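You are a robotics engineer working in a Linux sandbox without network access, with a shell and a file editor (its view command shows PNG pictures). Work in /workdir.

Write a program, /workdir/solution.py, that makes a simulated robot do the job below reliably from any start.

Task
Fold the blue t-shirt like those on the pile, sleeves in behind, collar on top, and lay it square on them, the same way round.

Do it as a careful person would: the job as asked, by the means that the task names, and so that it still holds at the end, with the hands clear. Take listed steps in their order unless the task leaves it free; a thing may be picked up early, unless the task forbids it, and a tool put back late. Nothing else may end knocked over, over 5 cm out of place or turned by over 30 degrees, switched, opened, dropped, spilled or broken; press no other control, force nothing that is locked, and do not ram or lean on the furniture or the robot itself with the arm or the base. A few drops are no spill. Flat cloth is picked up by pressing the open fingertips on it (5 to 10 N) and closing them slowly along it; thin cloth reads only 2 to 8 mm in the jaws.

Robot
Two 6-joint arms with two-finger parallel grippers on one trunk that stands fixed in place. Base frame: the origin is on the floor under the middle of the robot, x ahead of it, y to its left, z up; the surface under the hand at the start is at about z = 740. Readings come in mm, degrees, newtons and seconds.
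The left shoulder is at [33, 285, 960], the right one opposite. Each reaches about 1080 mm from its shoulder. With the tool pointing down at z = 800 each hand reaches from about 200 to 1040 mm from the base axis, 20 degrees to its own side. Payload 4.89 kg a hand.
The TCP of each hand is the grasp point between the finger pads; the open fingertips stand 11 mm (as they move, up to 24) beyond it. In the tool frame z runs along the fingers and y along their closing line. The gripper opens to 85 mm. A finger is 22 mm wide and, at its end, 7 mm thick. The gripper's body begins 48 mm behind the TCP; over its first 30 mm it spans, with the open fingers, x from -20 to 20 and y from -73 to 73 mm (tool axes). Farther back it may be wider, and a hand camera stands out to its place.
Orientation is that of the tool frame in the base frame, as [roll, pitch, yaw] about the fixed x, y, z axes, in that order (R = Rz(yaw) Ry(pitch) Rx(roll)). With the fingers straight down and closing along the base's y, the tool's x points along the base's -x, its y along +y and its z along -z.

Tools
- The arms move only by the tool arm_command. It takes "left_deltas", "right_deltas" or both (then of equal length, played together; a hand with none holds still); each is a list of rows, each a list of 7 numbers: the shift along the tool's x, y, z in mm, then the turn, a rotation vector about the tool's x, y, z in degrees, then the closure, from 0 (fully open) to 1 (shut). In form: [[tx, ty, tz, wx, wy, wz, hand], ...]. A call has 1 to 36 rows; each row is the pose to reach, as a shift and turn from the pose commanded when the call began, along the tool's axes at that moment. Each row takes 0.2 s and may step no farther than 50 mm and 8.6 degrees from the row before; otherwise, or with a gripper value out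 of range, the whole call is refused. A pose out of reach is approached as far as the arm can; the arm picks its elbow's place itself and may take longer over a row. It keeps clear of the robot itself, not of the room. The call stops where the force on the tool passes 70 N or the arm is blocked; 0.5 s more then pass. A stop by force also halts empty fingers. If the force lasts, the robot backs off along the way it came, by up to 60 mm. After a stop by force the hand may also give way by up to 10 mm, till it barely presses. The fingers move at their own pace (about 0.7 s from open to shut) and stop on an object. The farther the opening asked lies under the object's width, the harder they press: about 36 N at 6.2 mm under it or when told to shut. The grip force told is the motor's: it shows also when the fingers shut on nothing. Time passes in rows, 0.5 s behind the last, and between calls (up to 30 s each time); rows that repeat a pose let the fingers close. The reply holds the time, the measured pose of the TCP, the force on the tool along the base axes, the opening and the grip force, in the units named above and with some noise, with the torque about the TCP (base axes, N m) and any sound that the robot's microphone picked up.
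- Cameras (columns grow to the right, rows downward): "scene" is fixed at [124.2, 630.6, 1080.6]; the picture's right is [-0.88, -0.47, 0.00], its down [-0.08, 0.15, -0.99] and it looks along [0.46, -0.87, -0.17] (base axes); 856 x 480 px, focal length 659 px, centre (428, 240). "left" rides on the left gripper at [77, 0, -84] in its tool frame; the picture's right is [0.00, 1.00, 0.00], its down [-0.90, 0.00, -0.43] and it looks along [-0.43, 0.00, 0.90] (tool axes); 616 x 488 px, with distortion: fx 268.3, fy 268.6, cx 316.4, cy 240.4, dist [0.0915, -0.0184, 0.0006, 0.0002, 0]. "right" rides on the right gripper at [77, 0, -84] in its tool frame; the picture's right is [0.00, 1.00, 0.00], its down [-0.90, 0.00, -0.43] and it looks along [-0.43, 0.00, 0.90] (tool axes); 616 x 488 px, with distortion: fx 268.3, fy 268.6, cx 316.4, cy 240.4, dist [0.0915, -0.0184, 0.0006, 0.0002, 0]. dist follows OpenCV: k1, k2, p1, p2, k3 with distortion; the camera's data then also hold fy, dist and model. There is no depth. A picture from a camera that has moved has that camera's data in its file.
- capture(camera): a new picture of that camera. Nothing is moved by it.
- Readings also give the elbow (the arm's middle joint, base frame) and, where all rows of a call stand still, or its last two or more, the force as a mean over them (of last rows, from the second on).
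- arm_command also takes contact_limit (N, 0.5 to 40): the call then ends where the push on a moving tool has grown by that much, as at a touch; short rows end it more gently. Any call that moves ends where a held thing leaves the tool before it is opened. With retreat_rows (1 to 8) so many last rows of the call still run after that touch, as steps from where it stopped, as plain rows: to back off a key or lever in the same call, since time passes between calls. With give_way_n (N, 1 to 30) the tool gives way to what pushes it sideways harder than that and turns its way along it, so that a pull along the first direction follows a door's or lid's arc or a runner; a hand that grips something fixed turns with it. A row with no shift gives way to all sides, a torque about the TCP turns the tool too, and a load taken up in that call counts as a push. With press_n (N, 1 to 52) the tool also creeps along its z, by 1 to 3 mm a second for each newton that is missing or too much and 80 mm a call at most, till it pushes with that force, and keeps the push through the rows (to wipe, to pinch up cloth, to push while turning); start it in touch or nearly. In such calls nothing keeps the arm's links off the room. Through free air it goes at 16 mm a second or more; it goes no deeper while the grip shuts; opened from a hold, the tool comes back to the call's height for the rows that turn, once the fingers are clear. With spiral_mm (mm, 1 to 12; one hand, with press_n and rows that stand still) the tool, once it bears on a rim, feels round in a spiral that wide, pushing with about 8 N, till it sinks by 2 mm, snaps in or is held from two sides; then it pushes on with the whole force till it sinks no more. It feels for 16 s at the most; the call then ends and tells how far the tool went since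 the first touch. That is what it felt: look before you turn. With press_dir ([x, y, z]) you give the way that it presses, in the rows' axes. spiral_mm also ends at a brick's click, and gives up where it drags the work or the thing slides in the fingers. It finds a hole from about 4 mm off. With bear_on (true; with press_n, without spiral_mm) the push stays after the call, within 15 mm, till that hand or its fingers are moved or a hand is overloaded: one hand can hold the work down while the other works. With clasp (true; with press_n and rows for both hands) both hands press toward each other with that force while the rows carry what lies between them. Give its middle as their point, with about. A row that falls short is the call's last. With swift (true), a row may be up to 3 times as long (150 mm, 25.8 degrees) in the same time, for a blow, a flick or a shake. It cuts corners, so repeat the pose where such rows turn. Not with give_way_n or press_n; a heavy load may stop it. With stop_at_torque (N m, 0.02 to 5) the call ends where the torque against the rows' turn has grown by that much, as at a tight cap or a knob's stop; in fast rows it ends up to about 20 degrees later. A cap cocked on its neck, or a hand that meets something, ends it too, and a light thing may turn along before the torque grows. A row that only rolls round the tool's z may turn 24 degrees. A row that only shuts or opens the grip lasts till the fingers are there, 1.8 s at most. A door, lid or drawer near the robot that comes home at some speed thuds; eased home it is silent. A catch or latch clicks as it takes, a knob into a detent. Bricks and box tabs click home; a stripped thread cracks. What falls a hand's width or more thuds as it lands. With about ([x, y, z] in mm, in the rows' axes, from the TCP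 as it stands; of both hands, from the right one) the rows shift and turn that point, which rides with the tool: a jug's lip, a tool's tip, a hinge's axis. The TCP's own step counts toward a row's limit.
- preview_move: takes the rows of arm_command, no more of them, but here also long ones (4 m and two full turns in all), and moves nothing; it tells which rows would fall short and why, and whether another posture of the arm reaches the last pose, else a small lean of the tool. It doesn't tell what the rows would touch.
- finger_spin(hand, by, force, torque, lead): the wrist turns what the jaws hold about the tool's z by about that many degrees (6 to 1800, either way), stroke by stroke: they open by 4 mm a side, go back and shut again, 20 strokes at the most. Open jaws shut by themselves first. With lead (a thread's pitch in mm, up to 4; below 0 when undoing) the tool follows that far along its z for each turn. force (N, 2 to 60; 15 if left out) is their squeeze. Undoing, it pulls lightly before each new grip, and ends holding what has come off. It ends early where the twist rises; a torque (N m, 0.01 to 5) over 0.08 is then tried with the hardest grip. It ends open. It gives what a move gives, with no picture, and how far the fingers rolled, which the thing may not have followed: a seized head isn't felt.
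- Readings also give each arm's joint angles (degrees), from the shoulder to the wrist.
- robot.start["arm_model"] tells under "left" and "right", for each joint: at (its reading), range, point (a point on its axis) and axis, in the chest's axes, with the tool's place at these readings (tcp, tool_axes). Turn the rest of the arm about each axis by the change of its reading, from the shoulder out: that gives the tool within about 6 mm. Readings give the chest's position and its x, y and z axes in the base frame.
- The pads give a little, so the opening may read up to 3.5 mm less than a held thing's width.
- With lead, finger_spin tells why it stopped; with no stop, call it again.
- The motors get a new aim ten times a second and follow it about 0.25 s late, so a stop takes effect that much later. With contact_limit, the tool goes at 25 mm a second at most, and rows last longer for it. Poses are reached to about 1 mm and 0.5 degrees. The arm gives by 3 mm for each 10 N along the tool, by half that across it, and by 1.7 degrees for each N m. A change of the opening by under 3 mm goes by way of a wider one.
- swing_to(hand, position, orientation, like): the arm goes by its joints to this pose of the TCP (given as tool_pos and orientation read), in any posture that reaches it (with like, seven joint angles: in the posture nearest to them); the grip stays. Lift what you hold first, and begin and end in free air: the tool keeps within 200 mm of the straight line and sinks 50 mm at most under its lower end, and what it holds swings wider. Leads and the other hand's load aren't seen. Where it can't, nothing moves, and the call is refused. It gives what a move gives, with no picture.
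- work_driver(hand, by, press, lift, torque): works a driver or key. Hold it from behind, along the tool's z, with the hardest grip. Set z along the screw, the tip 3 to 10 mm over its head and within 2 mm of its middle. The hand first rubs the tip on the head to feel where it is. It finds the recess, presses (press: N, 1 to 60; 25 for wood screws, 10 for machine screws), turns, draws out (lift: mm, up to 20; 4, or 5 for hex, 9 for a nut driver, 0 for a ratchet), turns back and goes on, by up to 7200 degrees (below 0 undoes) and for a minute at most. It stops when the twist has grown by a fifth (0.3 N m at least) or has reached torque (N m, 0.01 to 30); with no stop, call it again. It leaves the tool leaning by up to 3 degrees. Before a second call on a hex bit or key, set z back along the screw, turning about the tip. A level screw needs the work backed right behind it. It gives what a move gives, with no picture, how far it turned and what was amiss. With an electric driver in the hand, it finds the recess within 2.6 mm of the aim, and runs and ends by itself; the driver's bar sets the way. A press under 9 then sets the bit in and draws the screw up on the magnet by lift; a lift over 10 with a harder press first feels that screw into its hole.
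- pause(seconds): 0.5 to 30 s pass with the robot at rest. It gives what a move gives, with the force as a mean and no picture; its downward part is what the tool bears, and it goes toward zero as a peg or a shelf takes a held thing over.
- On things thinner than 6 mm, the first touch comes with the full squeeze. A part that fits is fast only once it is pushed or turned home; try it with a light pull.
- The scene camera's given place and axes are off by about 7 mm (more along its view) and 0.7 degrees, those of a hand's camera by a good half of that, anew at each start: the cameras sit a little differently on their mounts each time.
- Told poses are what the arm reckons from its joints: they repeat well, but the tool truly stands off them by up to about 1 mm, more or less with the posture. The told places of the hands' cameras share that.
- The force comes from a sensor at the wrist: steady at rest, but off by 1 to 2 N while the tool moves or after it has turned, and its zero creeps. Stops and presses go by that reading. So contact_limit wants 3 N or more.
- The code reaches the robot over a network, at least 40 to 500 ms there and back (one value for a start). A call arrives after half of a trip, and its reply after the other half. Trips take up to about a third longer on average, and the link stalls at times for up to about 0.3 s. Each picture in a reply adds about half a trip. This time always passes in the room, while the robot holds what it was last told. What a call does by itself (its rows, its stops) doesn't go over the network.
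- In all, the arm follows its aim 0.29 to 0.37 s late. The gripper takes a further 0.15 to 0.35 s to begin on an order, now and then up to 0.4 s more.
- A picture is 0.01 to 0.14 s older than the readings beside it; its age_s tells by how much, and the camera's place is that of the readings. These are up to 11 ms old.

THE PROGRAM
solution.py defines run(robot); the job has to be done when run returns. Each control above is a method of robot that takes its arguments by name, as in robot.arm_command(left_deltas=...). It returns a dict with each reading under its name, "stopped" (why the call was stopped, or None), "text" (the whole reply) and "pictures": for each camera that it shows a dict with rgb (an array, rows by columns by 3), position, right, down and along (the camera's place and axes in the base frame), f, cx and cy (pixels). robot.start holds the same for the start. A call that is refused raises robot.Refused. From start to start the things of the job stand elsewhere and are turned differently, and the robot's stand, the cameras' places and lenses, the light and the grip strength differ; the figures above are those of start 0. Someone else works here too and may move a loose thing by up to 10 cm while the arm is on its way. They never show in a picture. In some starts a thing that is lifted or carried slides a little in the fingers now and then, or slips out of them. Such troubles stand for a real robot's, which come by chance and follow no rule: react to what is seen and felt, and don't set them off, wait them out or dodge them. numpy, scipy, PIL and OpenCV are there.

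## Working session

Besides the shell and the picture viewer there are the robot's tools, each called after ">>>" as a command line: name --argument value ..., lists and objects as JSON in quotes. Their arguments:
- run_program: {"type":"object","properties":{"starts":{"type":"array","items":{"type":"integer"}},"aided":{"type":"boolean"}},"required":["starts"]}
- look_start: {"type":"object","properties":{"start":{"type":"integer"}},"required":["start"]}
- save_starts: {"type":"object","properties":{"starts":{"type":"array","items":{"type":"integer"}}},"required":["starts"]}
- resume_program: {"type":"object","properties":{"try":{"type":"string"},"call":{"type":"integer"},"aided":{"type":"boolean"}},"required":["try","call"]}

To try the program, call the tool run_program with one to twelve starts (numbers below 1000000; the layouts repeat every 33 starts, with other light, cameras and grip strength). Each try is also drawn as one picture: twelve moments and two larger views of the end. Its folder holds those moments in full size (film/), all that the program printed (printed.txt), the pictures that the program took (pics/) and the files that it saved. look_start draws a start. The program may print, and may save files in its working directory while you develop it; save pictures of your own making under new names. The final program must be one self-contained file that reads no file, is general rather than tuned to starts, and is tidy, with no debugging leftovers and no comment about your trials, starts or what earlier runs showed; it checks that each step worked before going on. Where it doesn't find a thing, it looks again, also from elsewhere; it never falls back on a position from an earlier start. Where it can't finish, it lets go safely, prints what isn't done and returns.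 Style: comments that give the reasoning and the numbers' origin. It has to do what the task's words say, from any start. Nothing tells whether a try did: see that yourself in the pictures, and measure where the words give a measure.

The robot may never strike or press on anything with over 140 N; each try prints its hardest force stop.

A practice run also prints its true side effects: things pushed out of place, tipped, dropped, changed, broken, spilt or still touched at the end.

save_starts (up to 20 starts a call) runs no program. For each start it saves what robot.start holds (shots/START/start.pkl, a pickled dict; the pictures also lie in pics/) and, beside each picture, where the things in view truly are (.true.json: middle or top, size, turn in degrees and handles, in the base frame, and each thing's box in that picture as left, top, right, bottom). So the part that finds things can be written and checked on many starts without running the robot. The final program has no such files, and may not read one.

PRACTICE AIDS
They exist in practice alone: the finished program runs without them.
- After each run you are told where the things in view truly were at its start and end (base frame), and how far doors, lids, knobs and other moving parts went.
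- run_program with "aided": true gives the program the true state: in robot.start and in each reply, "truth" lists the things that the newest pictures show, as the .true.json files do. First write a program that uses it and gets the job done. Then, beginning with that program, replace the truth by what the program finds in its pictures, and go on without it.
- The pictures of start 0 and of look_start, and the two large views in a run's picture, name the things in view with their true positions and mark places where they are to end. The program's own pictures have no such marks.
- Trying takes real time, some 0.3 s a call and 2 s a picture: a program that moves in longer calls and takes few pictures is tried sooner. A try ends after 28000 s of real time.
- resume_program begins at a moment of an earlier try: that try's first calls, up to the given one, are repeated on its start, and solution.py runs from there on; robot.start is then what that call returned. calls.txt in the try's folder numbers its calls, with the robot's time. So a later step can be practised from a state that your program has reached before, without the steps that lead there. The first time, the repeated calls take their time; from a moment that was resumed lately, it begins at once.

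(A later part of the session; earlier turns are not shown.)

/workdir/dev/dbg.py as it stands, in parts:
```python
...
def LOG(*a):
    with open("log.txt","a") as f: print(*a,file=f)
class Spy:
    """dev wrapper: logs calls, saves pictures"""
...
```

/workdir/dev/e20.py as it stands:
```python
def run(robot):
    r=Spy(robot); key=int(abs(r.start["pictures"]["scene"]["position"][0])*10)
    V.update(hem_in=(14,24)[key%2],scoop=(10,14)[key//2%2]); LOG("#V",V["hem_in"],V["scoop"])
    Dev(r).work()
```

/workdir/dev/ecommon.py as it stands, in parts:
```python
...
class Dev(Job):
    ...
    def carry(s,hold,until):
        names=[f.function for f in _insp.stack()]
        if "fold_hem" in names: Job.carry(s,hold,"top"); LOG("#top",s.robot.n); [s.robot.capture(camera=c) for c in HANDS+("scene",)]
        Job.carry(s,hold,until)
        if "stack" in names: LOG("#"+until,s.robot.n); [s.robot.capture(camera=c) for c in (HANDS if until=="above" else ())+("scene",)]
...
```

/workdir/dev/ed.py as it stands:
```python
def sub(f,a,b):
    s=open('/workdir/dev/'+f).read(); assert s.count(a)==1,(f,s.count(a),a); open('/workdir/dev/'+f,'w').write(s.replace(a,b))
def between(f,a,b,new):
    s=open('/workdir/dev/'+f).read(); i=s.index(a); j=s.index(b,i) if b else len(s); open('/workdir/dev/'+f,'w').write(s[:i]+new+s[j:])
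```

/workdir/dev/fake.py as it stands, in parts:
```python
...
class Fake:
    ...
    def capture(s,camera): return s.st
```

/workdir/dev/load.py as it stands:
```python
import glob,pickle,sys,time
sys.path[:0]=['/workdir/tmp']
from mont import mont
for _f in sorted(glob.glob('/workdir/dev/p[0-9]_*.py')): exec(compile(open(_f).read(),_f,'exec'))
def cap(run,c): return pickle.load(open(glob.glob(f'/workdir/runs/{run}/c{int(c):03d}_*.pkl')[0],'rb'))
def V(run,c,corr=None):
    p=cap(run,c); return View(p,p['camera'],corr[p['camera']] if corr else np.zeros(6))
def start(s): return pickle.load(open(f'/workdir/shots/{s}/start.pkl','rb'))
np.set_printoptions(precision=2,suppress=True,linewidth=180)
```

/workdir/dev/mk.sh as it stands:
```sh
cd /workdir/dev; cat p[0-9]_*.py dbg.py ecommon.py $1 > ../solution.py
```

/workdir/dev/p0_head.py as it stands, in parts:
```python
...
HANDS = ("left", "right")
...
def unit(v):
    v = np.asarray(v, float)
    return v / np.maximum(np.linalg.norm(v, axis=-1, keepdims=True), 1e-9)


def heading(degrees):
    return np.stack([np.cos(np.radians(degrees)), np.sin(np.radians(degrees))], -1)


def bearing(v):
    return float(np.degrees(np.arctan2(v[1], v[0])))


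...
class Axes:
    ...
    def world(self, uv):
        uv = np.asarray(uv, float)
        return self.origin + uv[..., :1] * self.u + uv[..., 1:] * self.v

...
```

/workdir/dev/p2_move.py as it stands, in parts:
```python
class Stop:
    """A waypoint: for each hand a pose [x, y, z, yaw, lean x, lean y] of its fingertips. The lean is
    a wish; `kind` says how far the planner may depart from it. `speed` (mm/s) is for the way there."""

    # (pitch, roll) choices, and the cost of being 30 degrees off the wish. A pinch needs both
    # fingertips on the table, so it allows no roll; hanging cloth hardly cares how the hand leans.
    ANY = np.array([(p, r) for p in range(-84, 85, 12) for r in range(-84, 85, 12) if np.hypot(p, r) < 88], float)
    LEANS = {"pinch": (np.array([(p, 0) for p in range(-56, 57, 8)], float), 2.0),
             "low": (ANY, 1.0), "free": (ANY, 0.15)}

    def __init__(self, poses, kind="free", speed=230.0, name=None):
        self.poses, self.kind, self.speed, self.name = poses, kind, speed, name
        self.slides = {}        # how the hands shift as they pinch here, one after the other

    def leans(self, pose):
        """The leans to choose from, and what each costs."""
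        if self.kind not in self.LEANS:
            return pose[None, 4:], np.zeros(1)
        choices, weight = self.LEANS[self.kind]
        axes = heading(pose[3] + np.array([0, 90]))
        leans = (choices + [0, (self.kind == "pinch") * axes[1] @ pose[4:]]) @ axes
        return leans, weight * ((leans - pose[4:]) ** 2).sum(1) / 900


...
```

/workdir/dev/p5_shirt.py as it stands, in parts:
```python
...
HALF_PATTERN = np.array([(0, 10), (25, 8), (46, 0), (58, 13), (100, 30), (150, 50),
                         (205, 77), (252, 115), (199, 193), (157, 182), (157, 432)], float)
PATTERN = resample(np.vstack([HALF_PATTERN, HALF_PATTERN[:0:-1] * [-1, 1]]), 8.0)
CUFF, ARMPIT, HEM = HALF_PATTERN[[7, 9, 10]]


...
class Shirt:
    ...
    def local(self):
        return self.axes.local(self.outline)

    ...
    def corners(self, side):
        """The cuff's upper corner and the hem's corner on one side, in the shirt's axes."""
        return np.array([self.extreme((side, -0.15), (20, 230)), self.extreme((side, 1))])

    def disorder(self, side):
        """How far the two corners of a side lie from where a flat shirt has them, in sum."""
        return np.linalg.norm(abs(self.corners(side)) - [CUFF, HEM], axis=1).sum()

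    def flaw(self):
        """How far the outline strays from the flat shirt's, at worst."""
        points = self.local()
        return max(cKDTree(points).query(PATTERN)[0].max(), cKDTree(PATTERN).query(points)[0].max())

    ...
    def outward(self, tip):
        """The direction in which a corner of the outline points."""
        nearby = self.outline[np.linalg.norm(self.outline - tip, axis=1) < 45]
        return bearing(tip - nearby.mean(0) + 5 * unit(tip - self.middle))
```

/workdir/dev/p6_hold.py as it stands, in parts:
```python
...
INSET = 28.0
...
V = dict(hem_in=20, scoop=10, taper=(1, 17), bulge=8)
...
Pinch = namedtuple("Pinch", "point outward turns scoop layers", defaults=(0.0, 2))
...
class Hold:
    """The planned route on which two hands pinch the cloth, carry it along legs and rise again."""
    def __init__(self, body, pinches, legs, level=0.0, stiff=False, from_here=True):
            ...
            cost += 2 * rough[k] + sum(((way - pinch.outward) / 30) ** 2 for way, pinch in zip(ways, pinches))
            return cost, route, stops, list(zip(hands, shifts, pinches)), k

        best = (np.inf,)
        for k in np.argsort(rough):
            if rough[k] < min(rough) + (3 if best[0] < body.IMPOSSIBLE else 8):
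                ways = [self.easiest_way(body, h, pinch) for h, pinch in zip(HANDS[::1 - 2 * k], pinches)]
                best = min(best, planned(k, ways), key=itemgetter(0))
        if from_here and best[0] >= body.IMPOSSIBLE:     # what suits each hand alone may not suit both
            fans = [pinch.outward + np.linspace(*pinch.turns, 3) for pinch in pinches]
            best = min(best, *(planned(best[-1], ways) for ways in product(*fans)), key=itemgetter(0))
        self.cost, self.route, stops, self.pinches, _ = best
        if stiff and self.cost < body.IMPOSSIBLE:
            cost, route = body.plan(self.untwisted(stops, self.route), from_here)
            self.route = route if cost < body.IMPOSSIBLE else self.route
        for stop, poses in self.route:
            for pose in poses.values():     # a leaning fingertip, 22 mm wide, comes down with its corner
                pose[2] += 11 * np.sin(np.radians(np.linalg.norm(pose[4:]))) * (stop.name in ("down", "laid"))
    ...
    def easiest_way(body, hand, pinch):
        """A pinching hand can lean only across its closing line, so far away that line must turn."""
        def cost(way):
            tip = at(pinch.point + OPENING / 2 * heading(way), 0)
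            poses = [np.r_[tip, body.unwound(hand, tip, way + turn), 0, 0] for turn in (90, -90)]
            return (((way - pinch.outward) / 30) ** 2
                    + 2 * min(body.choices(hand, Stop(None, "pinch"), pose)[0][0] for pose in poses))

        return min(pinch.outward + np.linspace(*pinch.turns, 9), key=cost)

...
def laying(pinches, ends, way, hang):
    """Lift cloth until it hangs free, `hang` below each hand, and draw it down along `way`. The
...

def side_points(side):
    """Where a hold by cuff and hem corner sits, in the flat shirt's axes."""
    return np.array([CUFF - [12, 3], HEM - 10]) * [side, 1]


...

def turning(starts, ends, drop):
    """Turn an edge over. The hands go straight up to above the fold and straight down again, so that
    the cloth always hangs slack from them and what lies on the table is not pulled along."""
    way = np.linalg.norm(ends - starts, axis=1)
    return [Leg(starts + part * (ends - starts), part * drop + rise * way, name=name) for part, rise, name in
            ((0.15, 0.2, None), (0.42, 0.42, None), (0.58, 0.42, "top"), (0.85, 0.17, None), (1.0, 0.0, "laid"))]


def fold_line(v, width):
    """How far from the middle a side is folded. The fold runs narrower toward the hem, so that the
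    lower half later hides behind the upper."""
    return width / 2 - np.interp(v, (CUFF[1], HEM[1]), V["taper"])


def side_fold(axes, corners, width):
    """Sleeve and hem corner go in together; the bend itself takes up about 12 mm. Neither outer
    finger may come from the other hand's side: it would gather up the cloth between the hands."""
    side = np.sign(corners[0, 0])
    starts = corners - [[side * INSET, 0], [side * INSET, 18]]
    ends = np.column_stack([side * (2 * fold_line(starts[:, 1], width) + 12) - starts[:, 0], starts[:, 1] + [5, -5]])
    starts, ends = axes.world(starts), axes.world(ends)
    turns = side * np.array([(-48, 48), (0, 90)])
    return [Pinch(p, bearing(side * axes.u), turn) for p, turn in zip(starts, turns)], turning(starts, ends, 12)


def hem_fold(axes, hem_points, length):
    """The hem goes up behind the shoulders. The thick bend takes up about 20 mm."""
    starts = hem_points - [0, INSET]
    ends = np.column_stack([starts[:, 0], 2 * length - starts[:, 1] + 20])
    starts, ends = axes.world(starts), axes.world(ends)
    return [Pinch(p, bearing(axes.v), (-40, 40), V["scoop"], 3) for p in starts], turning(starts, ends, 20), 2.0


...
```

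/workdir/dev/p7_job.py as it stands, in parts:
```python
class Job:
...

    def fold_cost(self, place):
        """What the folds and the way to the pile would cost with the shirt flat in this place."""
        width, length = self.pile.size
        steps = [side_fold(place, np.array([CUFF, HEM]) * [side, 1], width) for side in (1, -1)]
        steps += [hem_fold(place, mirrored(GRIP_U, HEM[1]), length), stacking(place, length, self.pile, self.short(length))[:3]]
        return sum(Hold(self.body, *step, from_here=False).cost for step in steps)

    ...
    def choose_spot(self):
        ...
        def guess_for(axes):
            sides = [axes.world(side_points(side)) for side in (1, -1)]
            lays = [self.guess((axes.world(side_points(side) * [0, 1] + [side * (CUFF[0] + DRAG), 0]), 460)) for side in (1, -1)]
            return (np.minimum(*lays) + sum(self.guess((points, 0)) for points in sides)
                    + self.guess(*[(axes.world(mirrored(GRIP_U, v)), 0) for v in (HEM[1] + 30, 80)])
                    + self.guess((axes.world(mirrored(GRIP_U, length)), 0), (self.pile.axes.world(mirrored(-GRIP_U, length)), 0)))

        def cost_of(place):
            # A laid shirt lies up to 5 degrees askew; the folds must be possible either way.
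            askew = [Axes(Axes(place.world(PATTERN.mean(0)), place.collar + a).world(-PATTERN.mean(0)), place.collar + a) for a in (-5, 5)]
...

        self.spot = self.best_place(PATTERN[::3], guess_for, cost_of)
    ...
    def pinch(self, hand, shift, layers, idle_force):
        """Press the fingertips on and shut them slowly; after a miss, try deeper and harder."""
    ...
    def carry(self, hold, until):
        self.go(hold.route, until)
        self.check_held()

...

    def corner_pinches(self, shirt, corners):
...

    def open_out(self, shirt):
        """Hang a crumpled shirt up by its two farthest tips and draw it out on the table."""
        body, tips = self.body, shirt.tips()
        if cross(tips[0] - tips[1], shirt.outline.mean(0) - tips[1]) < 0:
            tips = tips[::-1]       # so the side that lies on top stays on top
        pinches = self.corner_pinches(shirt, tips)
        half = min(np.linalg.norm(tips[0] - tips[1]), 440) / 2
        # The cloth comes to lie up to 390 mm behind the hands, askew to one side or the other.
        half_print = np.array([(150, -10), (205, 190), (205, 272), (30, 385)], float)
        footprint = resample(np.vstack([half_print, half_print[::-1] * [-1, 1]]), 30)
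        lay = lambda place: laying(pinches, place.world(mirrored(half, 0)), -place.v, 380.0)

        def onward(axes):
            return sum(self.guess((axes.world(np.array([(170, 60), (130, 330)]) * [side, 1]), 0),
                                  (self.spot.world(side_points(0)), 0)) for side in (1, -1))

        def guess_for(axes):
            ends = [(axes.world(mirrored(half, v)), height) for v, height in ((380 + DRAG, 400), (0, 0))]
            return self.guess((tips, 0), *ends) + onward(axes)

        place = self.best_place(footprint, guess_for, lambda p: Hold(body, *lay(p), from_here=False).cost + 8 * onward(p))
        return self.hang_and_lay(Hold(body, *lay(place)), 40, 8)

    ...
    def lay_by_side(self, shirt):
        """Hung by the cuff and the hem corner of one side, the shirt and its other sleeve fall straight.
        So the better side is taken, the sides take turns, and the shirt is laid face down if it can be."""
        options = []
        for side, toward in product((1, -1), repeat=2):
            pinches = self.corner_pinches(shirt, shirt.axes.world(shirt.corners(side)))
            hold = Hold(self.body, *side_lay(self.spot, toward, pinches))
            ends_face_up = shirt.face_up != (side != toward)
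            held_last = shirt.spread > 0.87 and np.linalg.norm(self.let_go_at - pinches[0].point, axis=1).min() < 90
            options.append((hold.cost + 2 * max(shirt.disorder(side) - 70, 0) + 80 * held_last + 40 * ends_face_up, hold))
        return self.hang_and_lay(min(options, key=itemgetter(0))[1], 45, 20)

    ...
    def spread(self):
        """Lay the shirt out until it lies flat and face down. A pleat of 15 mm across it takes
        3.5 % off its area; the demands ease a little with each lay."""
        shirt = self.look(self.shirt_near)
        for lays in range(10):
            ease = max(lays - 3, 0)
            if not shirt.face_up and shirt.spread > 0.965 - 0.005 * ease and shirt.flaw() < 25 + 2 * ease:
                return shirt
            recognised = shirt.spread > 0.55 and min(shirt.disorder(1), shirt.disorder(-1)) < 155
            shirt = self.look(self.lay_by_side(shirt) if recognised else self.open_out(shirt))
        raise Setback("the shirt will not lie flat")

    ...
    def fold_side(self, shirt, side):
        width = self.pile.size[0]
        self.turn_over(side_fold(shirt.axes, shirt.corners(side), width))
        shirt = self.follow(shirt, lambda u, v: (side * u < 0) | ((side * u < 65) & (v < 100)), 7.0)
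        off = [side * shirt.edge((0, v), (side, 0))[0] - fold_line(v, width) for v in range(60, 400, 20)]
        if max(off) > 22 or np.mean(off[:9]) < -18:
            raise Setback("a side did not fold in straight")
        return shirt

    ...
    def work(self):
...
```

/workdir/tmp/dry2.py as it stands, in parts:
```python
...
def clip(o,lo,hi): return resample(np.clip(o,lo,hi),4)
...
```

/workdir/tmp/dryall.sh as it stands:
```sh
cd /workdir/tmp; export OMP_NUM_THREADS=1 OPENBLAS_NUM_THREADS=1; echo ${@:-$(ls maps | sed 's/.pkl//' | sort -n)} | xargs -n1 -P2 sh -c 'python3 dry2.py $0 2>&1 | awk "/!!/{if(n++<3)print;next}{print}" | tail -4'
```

```bash
cd /workdir/dev; python - <<'E'
from ed import *
sub('p2_move.py','for p in range(-56, 57, 8)','for p in range(-60, 61, 4)')
sub('p6_hold.py','''        if from_here and best[0] >= body.IMPOSSIBLE:     # what suits each hand alone may not suit both
''','''        if 1 <= best[0] / body.IMPOSSIBLE < 6:     # what suits each hand alone may not suit both
''')
sub('p6_hold.py','np.linspace(*pinch.turns, 9), key=cost)','np.arange(min(pinch.turns), max(pinch.turns) + 1, 12), key=cost)')
between('p6_hold.py','def side_points','def turning','''def cuff_pinch(body, axes, corner):
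    """A cuff at the end of the arms' reach is taken farther up the shoulder seam, across that seam.
    Gives the pinch and by how much it was moved, in the shirt's axes."""
    side = np.sign(corner[0])
    far = min(np.linalg.norm(axes.world(corner) - arm.base[:2]) for arm in body.arms.values())
    moved = np.clip(far - 1020, 0, 50) * np.array([-side, -0.45])
    turns = side * np.array([-96, -24 if moved.any() else 36])
    return Pinch(axes.world(corner - [side * INSET, 0] + moved), bearing(side * axes.u), turns), moved


def side_points(side):
    """Where a hold by cuff and hem corner sits, in the flat shirt's axes."""
    return np.array([CUFF - [12, 3], HEM - 10]) * [side, 1]


def side_lay(body, axes, corners, place, side):
    """Take the shirt by the two corners of a side, and lay these at the given side of `place`.
    What the pinches gather up brings the shirt 18 mm after the hands and 10 mm toward the hem."""
    cuff, moved = cuff_pinch(body, axes, corners[0])
    diagonal = unit(np.sign(corners[0, 0]) * axes.u + axes.v)
    hem = Pinch(axes.world(corners[1]) - INSET * diagonal, bearing(diagonal), (-48, 60))
    held = side_points(1) - [abs(moved), (0, 0)]
    return laying([cuff, hem], place.world((held - [18, 10]) * [side, 1]), side * place.u, held[:, 0] + CUFF[0] - 10)


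''')
between('p6_hold.py','def side_fold','def hem_fold','''def side_fold(body, axes, corners, width):
    """Sleeve and hem corner go in together; the bend itself takes up about 12 mm. Neither outer
    finger may come from the other hand's side: it would gather up the cloth between the hands."""
    side = np.sign(corners[0, 0])
    pinches = [cuff_pinch(body, axes, corners[0])[0],
               Pinch(axes.world(corners[1] - [side * INSET, 18]), bearing(side * axes.u), (0, 96 * side))]
    starts = np.array([pinch.point for pinch in pinches])
    u, v = axes.local(starts).T
    ends = np.column_stack([side * (2 * fold_line(v, width) + 12) - u, v + [5, -5]])
    return pinches, turning(starts, axes.world(ends), 12)


''')
sub('p6_hold.py','(-40, 40), V["scoop"]','(-36, 36), V["scoop"]')
sub('p7_job.py','side_fold(place, np.array([CUFF, HEM]) * [side, 1], width)','side_fold(self.body, place, CORNERS * [side, 1], width)')
sub('p7_job.py','side_fold(shirt.axes,','side_fold(self.body, shirt.axes,')
sub('p5_shirt.py','CUFF, ARMPIT, HEM = HALF_PATTERN[[7, 9, 10]]','CUFF, ARMPIT, HEM = HALF_PATTERN[[7, 9, 10]]\nCORNERS = np.array([CUFF, HEM])')
sub('p5_shirt.py','- [CUFF, HEM], axis=1)','- CORNERS, axis=1)')
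sub('p7_job.py','''            pinches = self.corner_pinches(shirt, shirt.axes.world(shirt.corners(side)))
            hold = Hold(self.body, *side_lay(self.spot, toward, pinches))
''','''            pinches, legs = side_lay(self.body, shirt.axes, shirt.corners(side), self.spot, toward)
            hold = Hold(self.body, pinches, legs)
''')
sub('p7_job.py','''    def corner_pinches(self, shirt, corners):
        return [Pinch(c - INSET * heading(shirt.outward(c)), shirt.outward(c), (-60, 60)) for c in corners]

''','')
sub('p7_job.py','pinches = self.corner_pinches(shirt, tips)','pinches = [Pinch(tip - INSET * heading(shirt.outward(tip)), shirt.outward(tip), (-60, 60)) for tip in tips]')
sub('p7_job.py','''            return np.mean([self.fold_cost(p) for p in askew]) + min(Hold(self.body, *side_lay(place, side), from_here=False).cost for side in (1, -1))
''','''            lays = [side_lay(self.body, place, CORNERS * [-side, 1], place, side) for side in (1, -1)]
            return np.mean([self.fold_cost(p) for p in askew]) + min(Hold(self.body, *lay, from_here=False).cost for lay in lays)
''')
sub('p7_job.py','sides = [axes.world(side_points(side)) for side in (1, -1)]','sides = [axes.world((CORNERS - [(50, 20), (20, 5)]) * [side, 1]) for side in (1, -1)]')
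sub('p7_job.py','def fold_cost(self, place):','def fold_cost(self, place, from_here=False):')
sub('p7_job.py','Hold(self.body, *step, from_here=False).cost for step in steps','Hold(self.body, *step, from_here=from_here).cost for step in steps')
sub('p7_job.py','''            if not shirt.face_up and shirt.spread > 0.965 - 0.005 * ease and shirt.flaw() < 25 + 2 * ease:
''','''            flat = shirt.spread > 0.965 - 0.005 * ease and shirt.flaw() < 25 + 2 * ease
            if flat and not shirt.face_up and self.fold_cost(shirt.axes, True) < self.body.IMPOSSIBLE:
''')
E
sh mk.sh e20.py; cd ../tmp; time SEED=1 sh dryall.sh 29 2 15 31 10 22 | cut -c1-200
```

```text
2 85s [823, 336] 100.0 cpu 59.2 45.2 16.8 15.2 1.7 29.0 27.6 40.3 t=181.0
29 126s [742, 471] 103.0 cpu 110.6 44.9 21.2 14.1 1.7 25.6 45.8 93.8 t=186.2
15 47s [839, 278] 80.0 cpu 36.0 11.4 20.8 1.2 12.1 29.3 82.0 t=145.4
31 57s [854, -384] 280.0 cpu 38.0 14.5 26.1 7.3 21.6 1.3 41.1 76.2 t=183.4
10 77s [842, -249] 260.0 cpu 52.0 16.5 40.3 20.0 20.0 20.0 20.0 20.0 29.9 1.8 68.6 40.3 t=283.2
22 40s [657, 475] 110.0 cpu 30.1 23.0 8.1 8.0 1.3 19.2 13.0 64.6 t=176.8
real	3m44.021s
user	7m9.591s
sys	0m0.930s
```

```bash
cd /workdir/dev; python - <<'E'
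from ed import *
sub('ecommon.py','''        if "fold_hem" in names: Job.carry(s,hold,"top"); LOG("#top",s.robot.n); [s.robot.capture(camera=c) for c in HANDS+("scene",)]
''','')
sub('p7_job.py','for lays in range(10):','for lays in range(V.get("lays", 10)):')
sub('p6_hold.py','(0.58, 0.42, "top")','(0.58, 0.42, None)')
open('e20.py','w').write('''def run(robot):
    r=Spy(robot); key=int(abs(r.start["pictures"]["scene"]["position"][0])*10)
    V.update(bulge=(0,12)[key%2],lays=7,attempts=1); LOG("#V",V["bulge"])
    Dev(r).work()
''')
E
sh mk.sh e20.py
```

```text
(no output)
```

>>> run_program --starts '[233,241,246,253,260,262,236,242,248,252,255,263]' --aided true

```text
start 233: the program ran to its end; ended at 345 s after 135 calls; force stops 0; side effects: none; picture: runs/027_start233/film.png
truly, at the start (base frame, mm): blue t-shirt middle [785.0, -289.0, 766.0], its own corners (two of the hem, then the upper outer ends) [[801.0, -279.0, 741.0], [735.0, -269.0, 741.0], [693.0, -264.0, 745.0], [884.0, -284.0, 741.0]], the middle of its top edge [696.0, -217.0, 741.0], 24% lying open; folded blue t-shirt middle [607.0, -45.0, 792.0], turned -50.0 degrees; folded blue t-shirt middle [616.0, -51.0, 771.0], turned -49.0 degrees; folded blue t-shirt middle [618.0, -44.0, 750.0], turned -52.0 degrees
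truly, at the end (base frame, mm): blue t-shirt middle [858.0, 125.0, 745.0], its own corners (two of the hem, then the upper outer ends) [[1047.0, -55.0, 751.0], [749.0, -120.0, 747.0], [595.0, 181.0, 743.0], [1075.0, 275.0, 753.0]], the middle of its top edge [819.0, 306.0, 745.0], 94% lying open; folded blue t-shirt middle [607.0, -45.0, 792.0], turned -50.0 degrees; folded blue t-shirt middle [616.0, -51.0, 771.0], turned -49.0 degrees; folded blue t-shirt middle [618.0, -44.0, 750.0], turned -52.0 degrees
Setback: the shirt will not lie flat.

start 241: the program ran to its end; ended at 253 s after 117 calls; force stops 0; side effects: none; picture: runs/027_start241/film.png
truly, at the start (base frame, mm): blue t-shirt middle [780.0, -110.0, 766.0], its own corners (two of the hem, then the upper outer ends) [[798.0, -106.0, 741.0], [739.0, -76.0, 741.0], [701.0, -58.0, 745.0], [875.0, -136.0, 741.0]], the middle of its top edge [717.0, -14.0, 741.0], 23% lying open; folded blue t-shirt middle [575.0, 135.0, 792.0], turned -61.0 degrees; folded blue t-shirt middle [583.0, 128.0, 771.0], turned -60.0 degrees; folded blue t-shirt middle [583.0, 137.0, 750.0], turned -63.0 degrees
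truly, at the end (base frame, mm): blue t-shirt middle [848.0, -19.0, 746.0], its own corners (two of the hem, then the upper outer ends) [[762.0, 230.0, 745.0], [988.0, 158.0, 746.0], [908.0, -165.0, 767.0], [614.0, -78.0, 741.0]], the middle of its top edge [830.0, -220.0, 742.0], 77% lying open; folded blue t-shirt middle [575.0, 135.0, 792.0], turned -62.0 degrees; folded blue t-shirt middle [583.0, 128.0, 771.0], turned -60.0 degrees; folded blue t-shirt middle [583.0, 137.0, 750.0], turned -63.0 degrees
Setback: a side did not fold in straight.

start 246: the program ran to its end; ended at 348 s after 123 calls; force stops 0; side effects: none; picture: runs/027_start246/film.png
truly, at the start (base frame, mm): blue t-shirt middle [742.0, 133.0, 766.0], its own corners (two of the hem, then the upper outer ends) [[761.0, 130.0, 741.0], [717.0, 179.0, 741.0], [688.0, 210.0, 745.0], [821.0, 73.0, 741.0]], the middle of its top edge [719.0, 245.0, 741.0], 24% lying open; folded blue t-shirt middle [752.0, 432.0, 792.0], turned -103.0 degrees; folded blue t-shirt middle [754.0, 419.0, 771.0], turned -102.0 degrees; folded blue t-shirt middle [760.0, 425.0, 750.0], turned -105.0 degrees
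truly, at the end (base frame, mm): blue t-shirt middle [808.0, 63.0, 744.0], its own corners (two of the hem, then the upper outer ends) [[674.0, -142.0, 756.0], [895.0, -152.0, 752.0], [1053.0, 146.0, 753.0], [576.0, 179.0, 742.0]], the middle of its top edge [829.0, 253.0, 742.0], 94% lying open; folded blue t-shirt middle [752.0, 432.0, 792.0], turned -103.0 degrees; folded blue t-shirt middle [754.0, 419.0, 771.0], turned -102.0 degrees; folded blue t-shirt middle [760.0, 425.0, 750.0], turned -105.0 degrees
Setback: the shirt will not lie flat.

start 253: the program ran to its end; ended at 334 s after 141 calls; force stops 0; side effects: none; picture: runs/027_start253/film.png
truly, at the start (base frame, mm): blue t-shirt middle [629.0, 281.0, 766.0], its own corners (two of the hem, then the upper outer ends) [[647.0, 285.0, 741.0], [590.0, 318.0, 741.0], [553.0, 339.0, 745.0], [722.0, 249.0, 741.0]], the middle of its top edge [572.0, 381.0, 741.0], 24% lying open; folded blue t-shirt middle [479.0, 528.0, 792.0], turned -56.0 degrees; folded blue t-shirt middle [491.0, 519.0, 771.0], turned -54.0 degrees; folded blue t-shirt middle [491.0, 528.0, 750.0], turned -57.0 degrees
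truly, at the end (base frame, mm): blue t-shirt middle [724.0, 290.0, 746.0], its own corners (two of the hem, then the upper outer ends) [[921.0, 130.0, 744.0], [665.0, 55.0, 742.0], [463.0, 291.0, 743.0], [900.0, 475.0, 749.0]], the middle of its top edge [666.0, 446.0, 742.0], 89% lying open; folded blue t-shirt middle [479.0, 528.0, 792.0], turned -56.0 degrees; folded blue t-shirt middle [491.0, 519.0, 771.0], turned -54.0 degrees; folded blue t-shirt middle [491.0, 528.0, 750.0], turned -57.0 degrees
Setback: the shirt will not lie flat.

start 260: the program ran to its end; ended at 167 s after 49 calls; force stops 0; side effects: none; picture: runs/027_start260/film.png
truly, at the start (base frame, mm): blue t-shirt middle [849.0, 283.0, 766.0], its own corners (two of the hem, then the upper outer ends) [[861.0, 297.0, 741.0], [796.0, 285.0, 741.0], [754.0, 277.0, 745.0], [941.0, 319.0, 741.0]], the middle of its top edge [741.0, 322.0, 741.0], 24% lying open; folded blue t-shirt middle [615.0, 476.0, 792.0], turned -41.0 degrees; folded blue t-shirt middle [621.0, 478.0, 771.0], turned -40.0 degrees; folded blue t-shirt middle [622.0, 485.0, 750.0], turned -43.0 degrees
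truly, at the end (base frame, mm): blue t-shirt middle [823.0, 238.0, 744.0], its own corners (two of the hem, then the upper outer ends) [[1022.0, 94.0, 746.0], [777.0, 17.0, 691.0], [593.0, 230.0, 713.0], [986.0, 367.0, 741.0]], the middle of its top edge [738.0, 400.0, 741.0], 82% lying open; folded blue t-shirt middle [615.0, 476.0, 792.0], turned -41.0 degrees; folded blue t-shirt middle [621.0, 478.0, 771.0], turned -40.0 degrees; folded blue t-shirt middle [622.0, 485.0, 750.0], turned -43.0 degrees
Setback: the cloth could not be pinched.

start 262: the program ran to its end; ended at 329 s after 118 calls; force stops 0; side effects: none; picture: runs/027_start262/film.png
truly, at the start (base frame, mm): blue t-shirt middle [756.0, -18.0, 766.0], its own corners (two of the hem, then the upper outer ends) [[774.0, -25.0, 741.0], [741.0, 33.0, 741.0], [719.0, 70.0, 745.0], [821.0, -93.0, 741.0]], the middle of its top edge [757.0, 97.0, 741.0], 24% lying open; folded blue t-shirt middle [851.0, 276.0, 792.0], turned -97.0 degrees; folded blue t-shirt middle [854.0, 264.0, 771.0], turned -96.0 degrees; folded blue t-shirt middle [859.0, 268.0, 750.0], turned -99.0 degrees; touch-up case middle [1035.0, -445.0, 755.0], turned -90.0 degrees
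truly, at the end (base frame, mm): blue t-shirt middle [853.0, -121.0, 747.0], its own corners (two of the hem, then the upper outer ends) [[943.0, 109.0, 744.0], [682.0, 49.0, 742.0], [634.0, -242.0, 741.0], [1103.0, -189.0, 754.0]], the middle of its top edge [860.0, -246.0, 742.0], 84% lying open; folded blue t-shirt middle [851.0, 276.0, 792.0], turned -97.0 degrees; folded blue t-shirt middle [854.0, 264.0, 771.0], turned -96.0 degrees; folded blue t-shirt middle [859.0, 268.0, 750.0], turned -99.0 degrees; touch-up case middle [1035.0, -445.0, 755.0], turned -90.0 degrees
Setback: the shirt will not lie flat.

start 236: the program ran to its end; ended at 290 s after 121 calls; force stops 0; side effects: none; picture: runs/027_start236/film.png
truly, at the start (base frame, mm): blue t-shirt middle [486.0, -219.0, 766.0], its own corners (two of the hem, then the upper outer ends) [[504.0, -224.0, 741.0], [465.0, -170.0, 741.0], [439.0, -137.0, 745.0], [559.0, -285.0, 741.0]], the middle of its top edge [473.0, -105.0, 741.0], 24% lying open; folded blue t-shirt middle [539.0, 84.0, 792.0], turned -107.0 degrees; folded blue t-shirt middle [539.0, 73.0, 771.0], turned -106.0 degrees; folded blue t-shirt middle [546.0, 79.0, 750.0], turned -109.0 degrees; touch-up case middle [685.0, -645.0, 755.0], turned -90.0 degrees
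truly, at the end (base frame, mm): blue t-shirt middle [520.0, 91.0, 819.0], its own corners (two of the hem, then the upper outer ends) [[623.0, 116.0, 807.0], [570.0, -13.0, 805.0], [555.0, 94.0, 829.0], [519.0, 52.0, 823.0]], the middle of its top edge [634.0, 61.0, 804.0], 28% lying open; folded blue t-shirt middle [539.0, 84.0, 792.0], turned -107.0 degrees; folded blue t-shirt middle [539.0, 73.0, 771.0], turned -106.0 degrees; folded blue t-shirt middle [546.0, 79.0, 750.0], turned -109.0 degrees; touch-up case middle [685.0, -645.0, 755.0], turned -90.0 degrees; shoe brush middle [575.0, -795.0, 757.0], turned 2.0 degrees

start 242: the program ran to its end; ended at 413 s after 196 calls; force stops 0; side effects: none; picture: runs/027_start242/film.png
truly, at the start (base frame, mm): blue t-shirt middle [367.0, -36.0, 766.0], its own corners (two of the hem, then the upper outer ends) [[386.0, -37.0, 741.0], [338.0, 8.0, 741.0], [306.0, 36.0, 745.0], [452.0, -88.0, 741.0]], the middle of its top edge [334.0, 74.0, 741.0], 24% lying open; touch-up case middle [635.0, -445.0, 755.0], turned -90.0 degrees; folded blue t-shirt middle [381.0, 264.0, 792.0], turned -83.0 degrees; folded blue t-shirt middle [387.0, 263.0, 771.0], turned -82.0 degrees; folded blue t-shirt middle [392.0, 268.0, 750.0], turned -85.0 degrees; cream jar middle [635.0, -602.0, 758.0], turned -90.0 degrees; shoe brush middle [525.0, -595.0, 757.0], turned 2.0 degrees
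truly, at the end (base frame, mm): blue t-shirt middle [367.0, 260.0, 817.0], its own corners (two of the hem, then the upper outer ends) [[439.0, 330.0, 808.0], [447.0, 224.0, 812.0], [401.0, 296.0, 825.0], [405.0, 234.0, 826.0]], the middle of its top edge [483.0, 254.0, 806.0], 28% lying open; touch-up case middle [635.0, -445.0, 755.0], turned -90.0 degrees; folded blue t-shirt middle [381.0, 264.0, 792.0], turned -83.0 degrees; folded blue t-shirt middle [392.0, 268.0, 750.0], turned -85.0 degrees; cream jar middle [635.0, -602.0, 758.0], turned -90.0 degrees; shoe brush middle [525.0, -595.0, 757.0], turned 2.0 degrees

start 248: the program ran to its end; ended at 359 s after 143 calls; force stops 0; side effects: none; picture: runs/027_start248/film.png
truly, at the start (base frame, mm): blue t-shirt middle [529.0, -119.0, 766.0], its own corners (two of the hem, then the upper outer ends) [[547.0, -124.0, 741.0], [510.0, -69.0, 741.0], [487.0, -34.0, 745.0], [599.0, -189.0, 741.0]], the middle of its top edge [523.0, -4.0, 741.0], 24% lying open; folded blue t-shirt middle [460.0, 124.0, 792.0], turned -94.0 degrees; folded blue t-shirt middle [463.0, 115.0, 771.0], turned -93.0 degrees; folded blue t-shirt middle [469.0, 118.0, 750.0], turned -95.0 degrees; touch-up case middle [735.0, -595.0, 755.0], turned -90.0 degrees
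truly, at the end (base frame, mm): blue t-shirt middle [676.0, -200.0, 745.0], its own corners (two of the hem, then the upper outer ends) [[670.0, 75.0, 745.0], [897.0, -97.0, 750.0], [814.0, -432.0, 749.0], [456.0, -135.0, 741.0]], the middle of its top edge [570.0, -355.0, 742.0], 95% lying open; folded blue t-shirt middle [460.0, 124.0, 792.0], turned -94.0 degrees; folded blue t-shirt middle [463.0, 115.0, 771.0], turned -93.0 degrees; folded blue t-shirt middle [469.0, 118.0, 750.0], turned -95.0 degrees; touch-up case middle [735.0, -595.0, 755.0], turned -90.0 degrees
Setback: the shirt will not lie flat.

start 252: the program ran to its end; ended at 307 s after 123 calls; force stops 0; side effects: none; picture: runs/027_start252/film.png
truly, at the start (base frame, mm): blue t-shirt middle [587.0, -160.0, 766.0], its own corners (two of the hem, then the upper outer ends) [[606.0, -163.0, 741.0], [561.0, -114.0, 741.0], [532.0, -83.0, 745.0], [667.0, -218.0, 741.0]], the middle of its top edge [563.0, -48.0, 741.0], 24% lying open; folded blue t-shirt middle [546.0, 131.0, 792.0], turned -93.0 degrees; folded blue t-shirt middle [550.0, 123.0, 771.0], turned -92.0 degrees; folded blue t-shirt middle [555.0, 126.0, 750.0], turned -95.0 degrees
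truly, at the end (base frame, mm): blue t-shirt middle [638.0, -239.0, 745.0], its own corners (two of the hem, then the upper outer ends) [[503.0, -33.0, 742.0], [800.0, -54.0, 751.0], [878.0, -287.0, 753.0], [417.0, -340.0, 755.0]], the middle of its top edge [650.0, -415.0, 742.0], 89% lying open; folded blue t-shirt middle [546.0, 131.0, 792.0], turned -93.0 degrees; folded blue t-shirt middle [550.0, 123.0, 771.0], turned -92.0 degrees; folded blue t-shirt middle [555.0, 126.0, 750.0], turned -95.0 degrees; touch-up case middle [785.0, -595.0, 755.0], turned -90.0 degrees
Setback: the shirt will not lie flat.

start 255: the program ran to its end; ended at 334 s after 127 calls; force stops 0; side effects: none; picture: runs/027_start255/film.png
truly, at the start (base frame, mm): blue t-shirt middle [473.0, -185.0, 766.0], its own corners (two of the hem, then the upper outer ends) [[492.0, -185.0, 741.0], [441.0, -142.0, 741.0], [409.0, -115.0, 745.0], [559.0, -233.0, 741.0]], the middle of its top edge [435.0, -76.0, 741.0], 24% lying open; folded blue t-shirt middle [538.0, 64.0, 792.0], turned -72.0 degrees; folded blue t-shirt middle [544.0, 58.0, 771.0], turned -71.0 degrees; touch-up case middle [685.0, -645.0, 755.0], turned -90.0 degrees; shoe brush middle [575.0, -795.0, 757.0], turned 2.0 degrees
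truly, at the end (base frame, mm): blue t-shirt middle [533.0, -257.0, 747.0], its own corners (two of the hem, then the upper outer ends) [[682.0, -103.0, 742.0], [758.0, -307.0, 743.0], [495.0, -500.0, 741.0], [428.0, -48.0, 743.0]], the middle of its top edge [385.0, -273.0, 742.0], 77% lying open; folded blue t-shirt middle [538.0, 64.0, 792.0], turned -72.0 degrees; folded blue t-shirt middle [544.0, 58.0, 771.0], turned -71.0 degrees; folded blue t-shirt middle [548.0, 68.0, 750.0], turned -74.0 degrees; touch-up case middle [685.0, -645.0, 755.0], turned -90.0 degrees; shoe brush middle [575.0, -795.0, 757.0], turned 2.0 degrees
Setback: the shirt will not lie flat.

start 263: the program ran to its end; ended at 308 s after 143 calls; force stops 0; side effects: none; picture: runs/027_start263/film.png
truly, at the start (base frame, mm): blue t-shirt middle [621.0, -78.0, 766.0], its own corners (two of the hem, then the upper outer ends) [[639.0, -82.0, 741.0], [599.0, -29.0, 741.0], [573.0, 4.0, 745.0], [695.0, -143.0, 741.0]], the middle of its top edge [607.0, 36.0, 741.0], 24% lying open; folded blue t-shirt middle [618.0, 242.0, 792.0], turned -99.0 degrees; folded blue t-shirt middle [620.0, 228.0, 771.0], turned -98.0 degrees; folded blue t-shirt middle [626.0, 233.0, 750.0], turned -101.0 degrees; touch-up case middle [835.0, -495.0, 755.0], turned -90.0 degrees; shoe brush middle [725.0, -645.0, 757.0], turned 2.0 degrees
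truly, at the end (base frame, mm): blue t-shirt middle [607.0, 245.0, 816.0], its own corners (two of the hem, then the upper outer ends) [[694.0, 336.0, 770.0], [663.0, 190.0, 813.0], [651.0, 266.0, 829.0], [657.0, 207.0, 813.0]], the middle of its top edge [724.0, 220.0, 804.0], 31% lying open; folded blue t-shirt middle [618.0, 242.0, 792.0], turned -99.0 degrees; folded blue t-shirt middle [620.0, 228.0, 771.0], turned -98.0 degrees; folded blue t-shirt middle [626.0, 233.0, 750.0], turned -101.0 degrees; touch-up case middle [835.0, -495.0, 755.0], turned -90.0 degrees; shoe brush middle [725.0, -645.0, 757.0], turned 2.0 degrees
```

```bash
cd /workdir/tmp; cat > lays.py <<'E'
"""lays.py run: ways, grips, taut and outcome of each lay"""
import sys,glob,re
for f in sorted(glob.glob(f'/workdir/runs/{sys.argv[1]}*/log.txt')):
    out=[f.split('start')[1].split('/')[0]]; on=False
    for l in open(f):
        if l.startswith('#spot'): out.append('@'+l.split()[3][:-2])
        if l.startswith('#hold'): on='lay_by' in l; on and out.append(l.split()[4])
        if on and l.startswith('#taut') and 'True' in l: out.append('t'+l.split()[2])
        if on and l.startswith('#shirt'): m=re.search(r'spread (\S+) .*flaw (\S+) (\w)',l); out.append('%.0f/%s%s |'%(100*float(m[1]),m[2],'U'*(m[3]=='T'))); on=False
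    print(*out)
E
python lays.py 027; rm -f a.png; python seq2.py 230 8 027_start248:1:7 027_start252:1:7 027_start255:1:7 027_start246:2:6 027_start262:2:6 027_start253:3:6 027_start233:3:6
```

```text
233 @100 l0,r0 t330 79/65 | l36,r-36 t344 86/65 | l0,r0 94/41 | l-0,r-12 101/36U | l0,r0 86/72 | l48,r-24 100/48 |
236 @190 r0,l0 98/25 |
241 @260 r36,l60 95/24 | r0,l0 93/51U | r0,l0 101/13 |
242 @250 r0,l-0 t323 76/63 | r0,l0 t324 79/57 | r0,l0 89/50 | r0,l0 96/30 | r0,l0 100/12 |
246 @80 l84,r0 t350 89/74 | l0,r0 99/16U | l0,r0 94/44 | l0,r0 96/35U | l0,r0 96/32 | l0,r0 97/37U |
248 @240 r0,l0 t317 80/73U | r0,l0 96/31 | r0,l0 93/36U | r0,l0 93/37 | r0,l0 90/63U | r0,l0 97/23 |
252 @270 r-12,l0 t330 78/62 | r0,l0 t331 81/74 | r0,l0 t339 82/64 | r-0,l0 t332 84/55 | r0,l0 t338 86/48 | r0,l0 t340 90/51 |
253 @110 l0,r0 99/16U | l0,r0 94/51 | l0,r0 98/17U | l0,r0 90/57 | l0,r0 96/34U | l0,r0 91/48 |
255 @200 r-36,l-48 t328 76/62U | r0,l0 81/67 | r0,l48 83/49 | r0,l48 78/71 | r0,l48 t339 80/61 | r-12,l48 78/62 |
260 @110 l0,r0
262 @280 r-12,l-24 t335 76/73U | r-72,l36 96/51U | r0,l0 98/16 | r0,l0 93/47U | r0,l0 98/23 | r0,l0 87/54U |
263 @260 r48,l0 t330 81/80 | r0,l12 101/14 |
```

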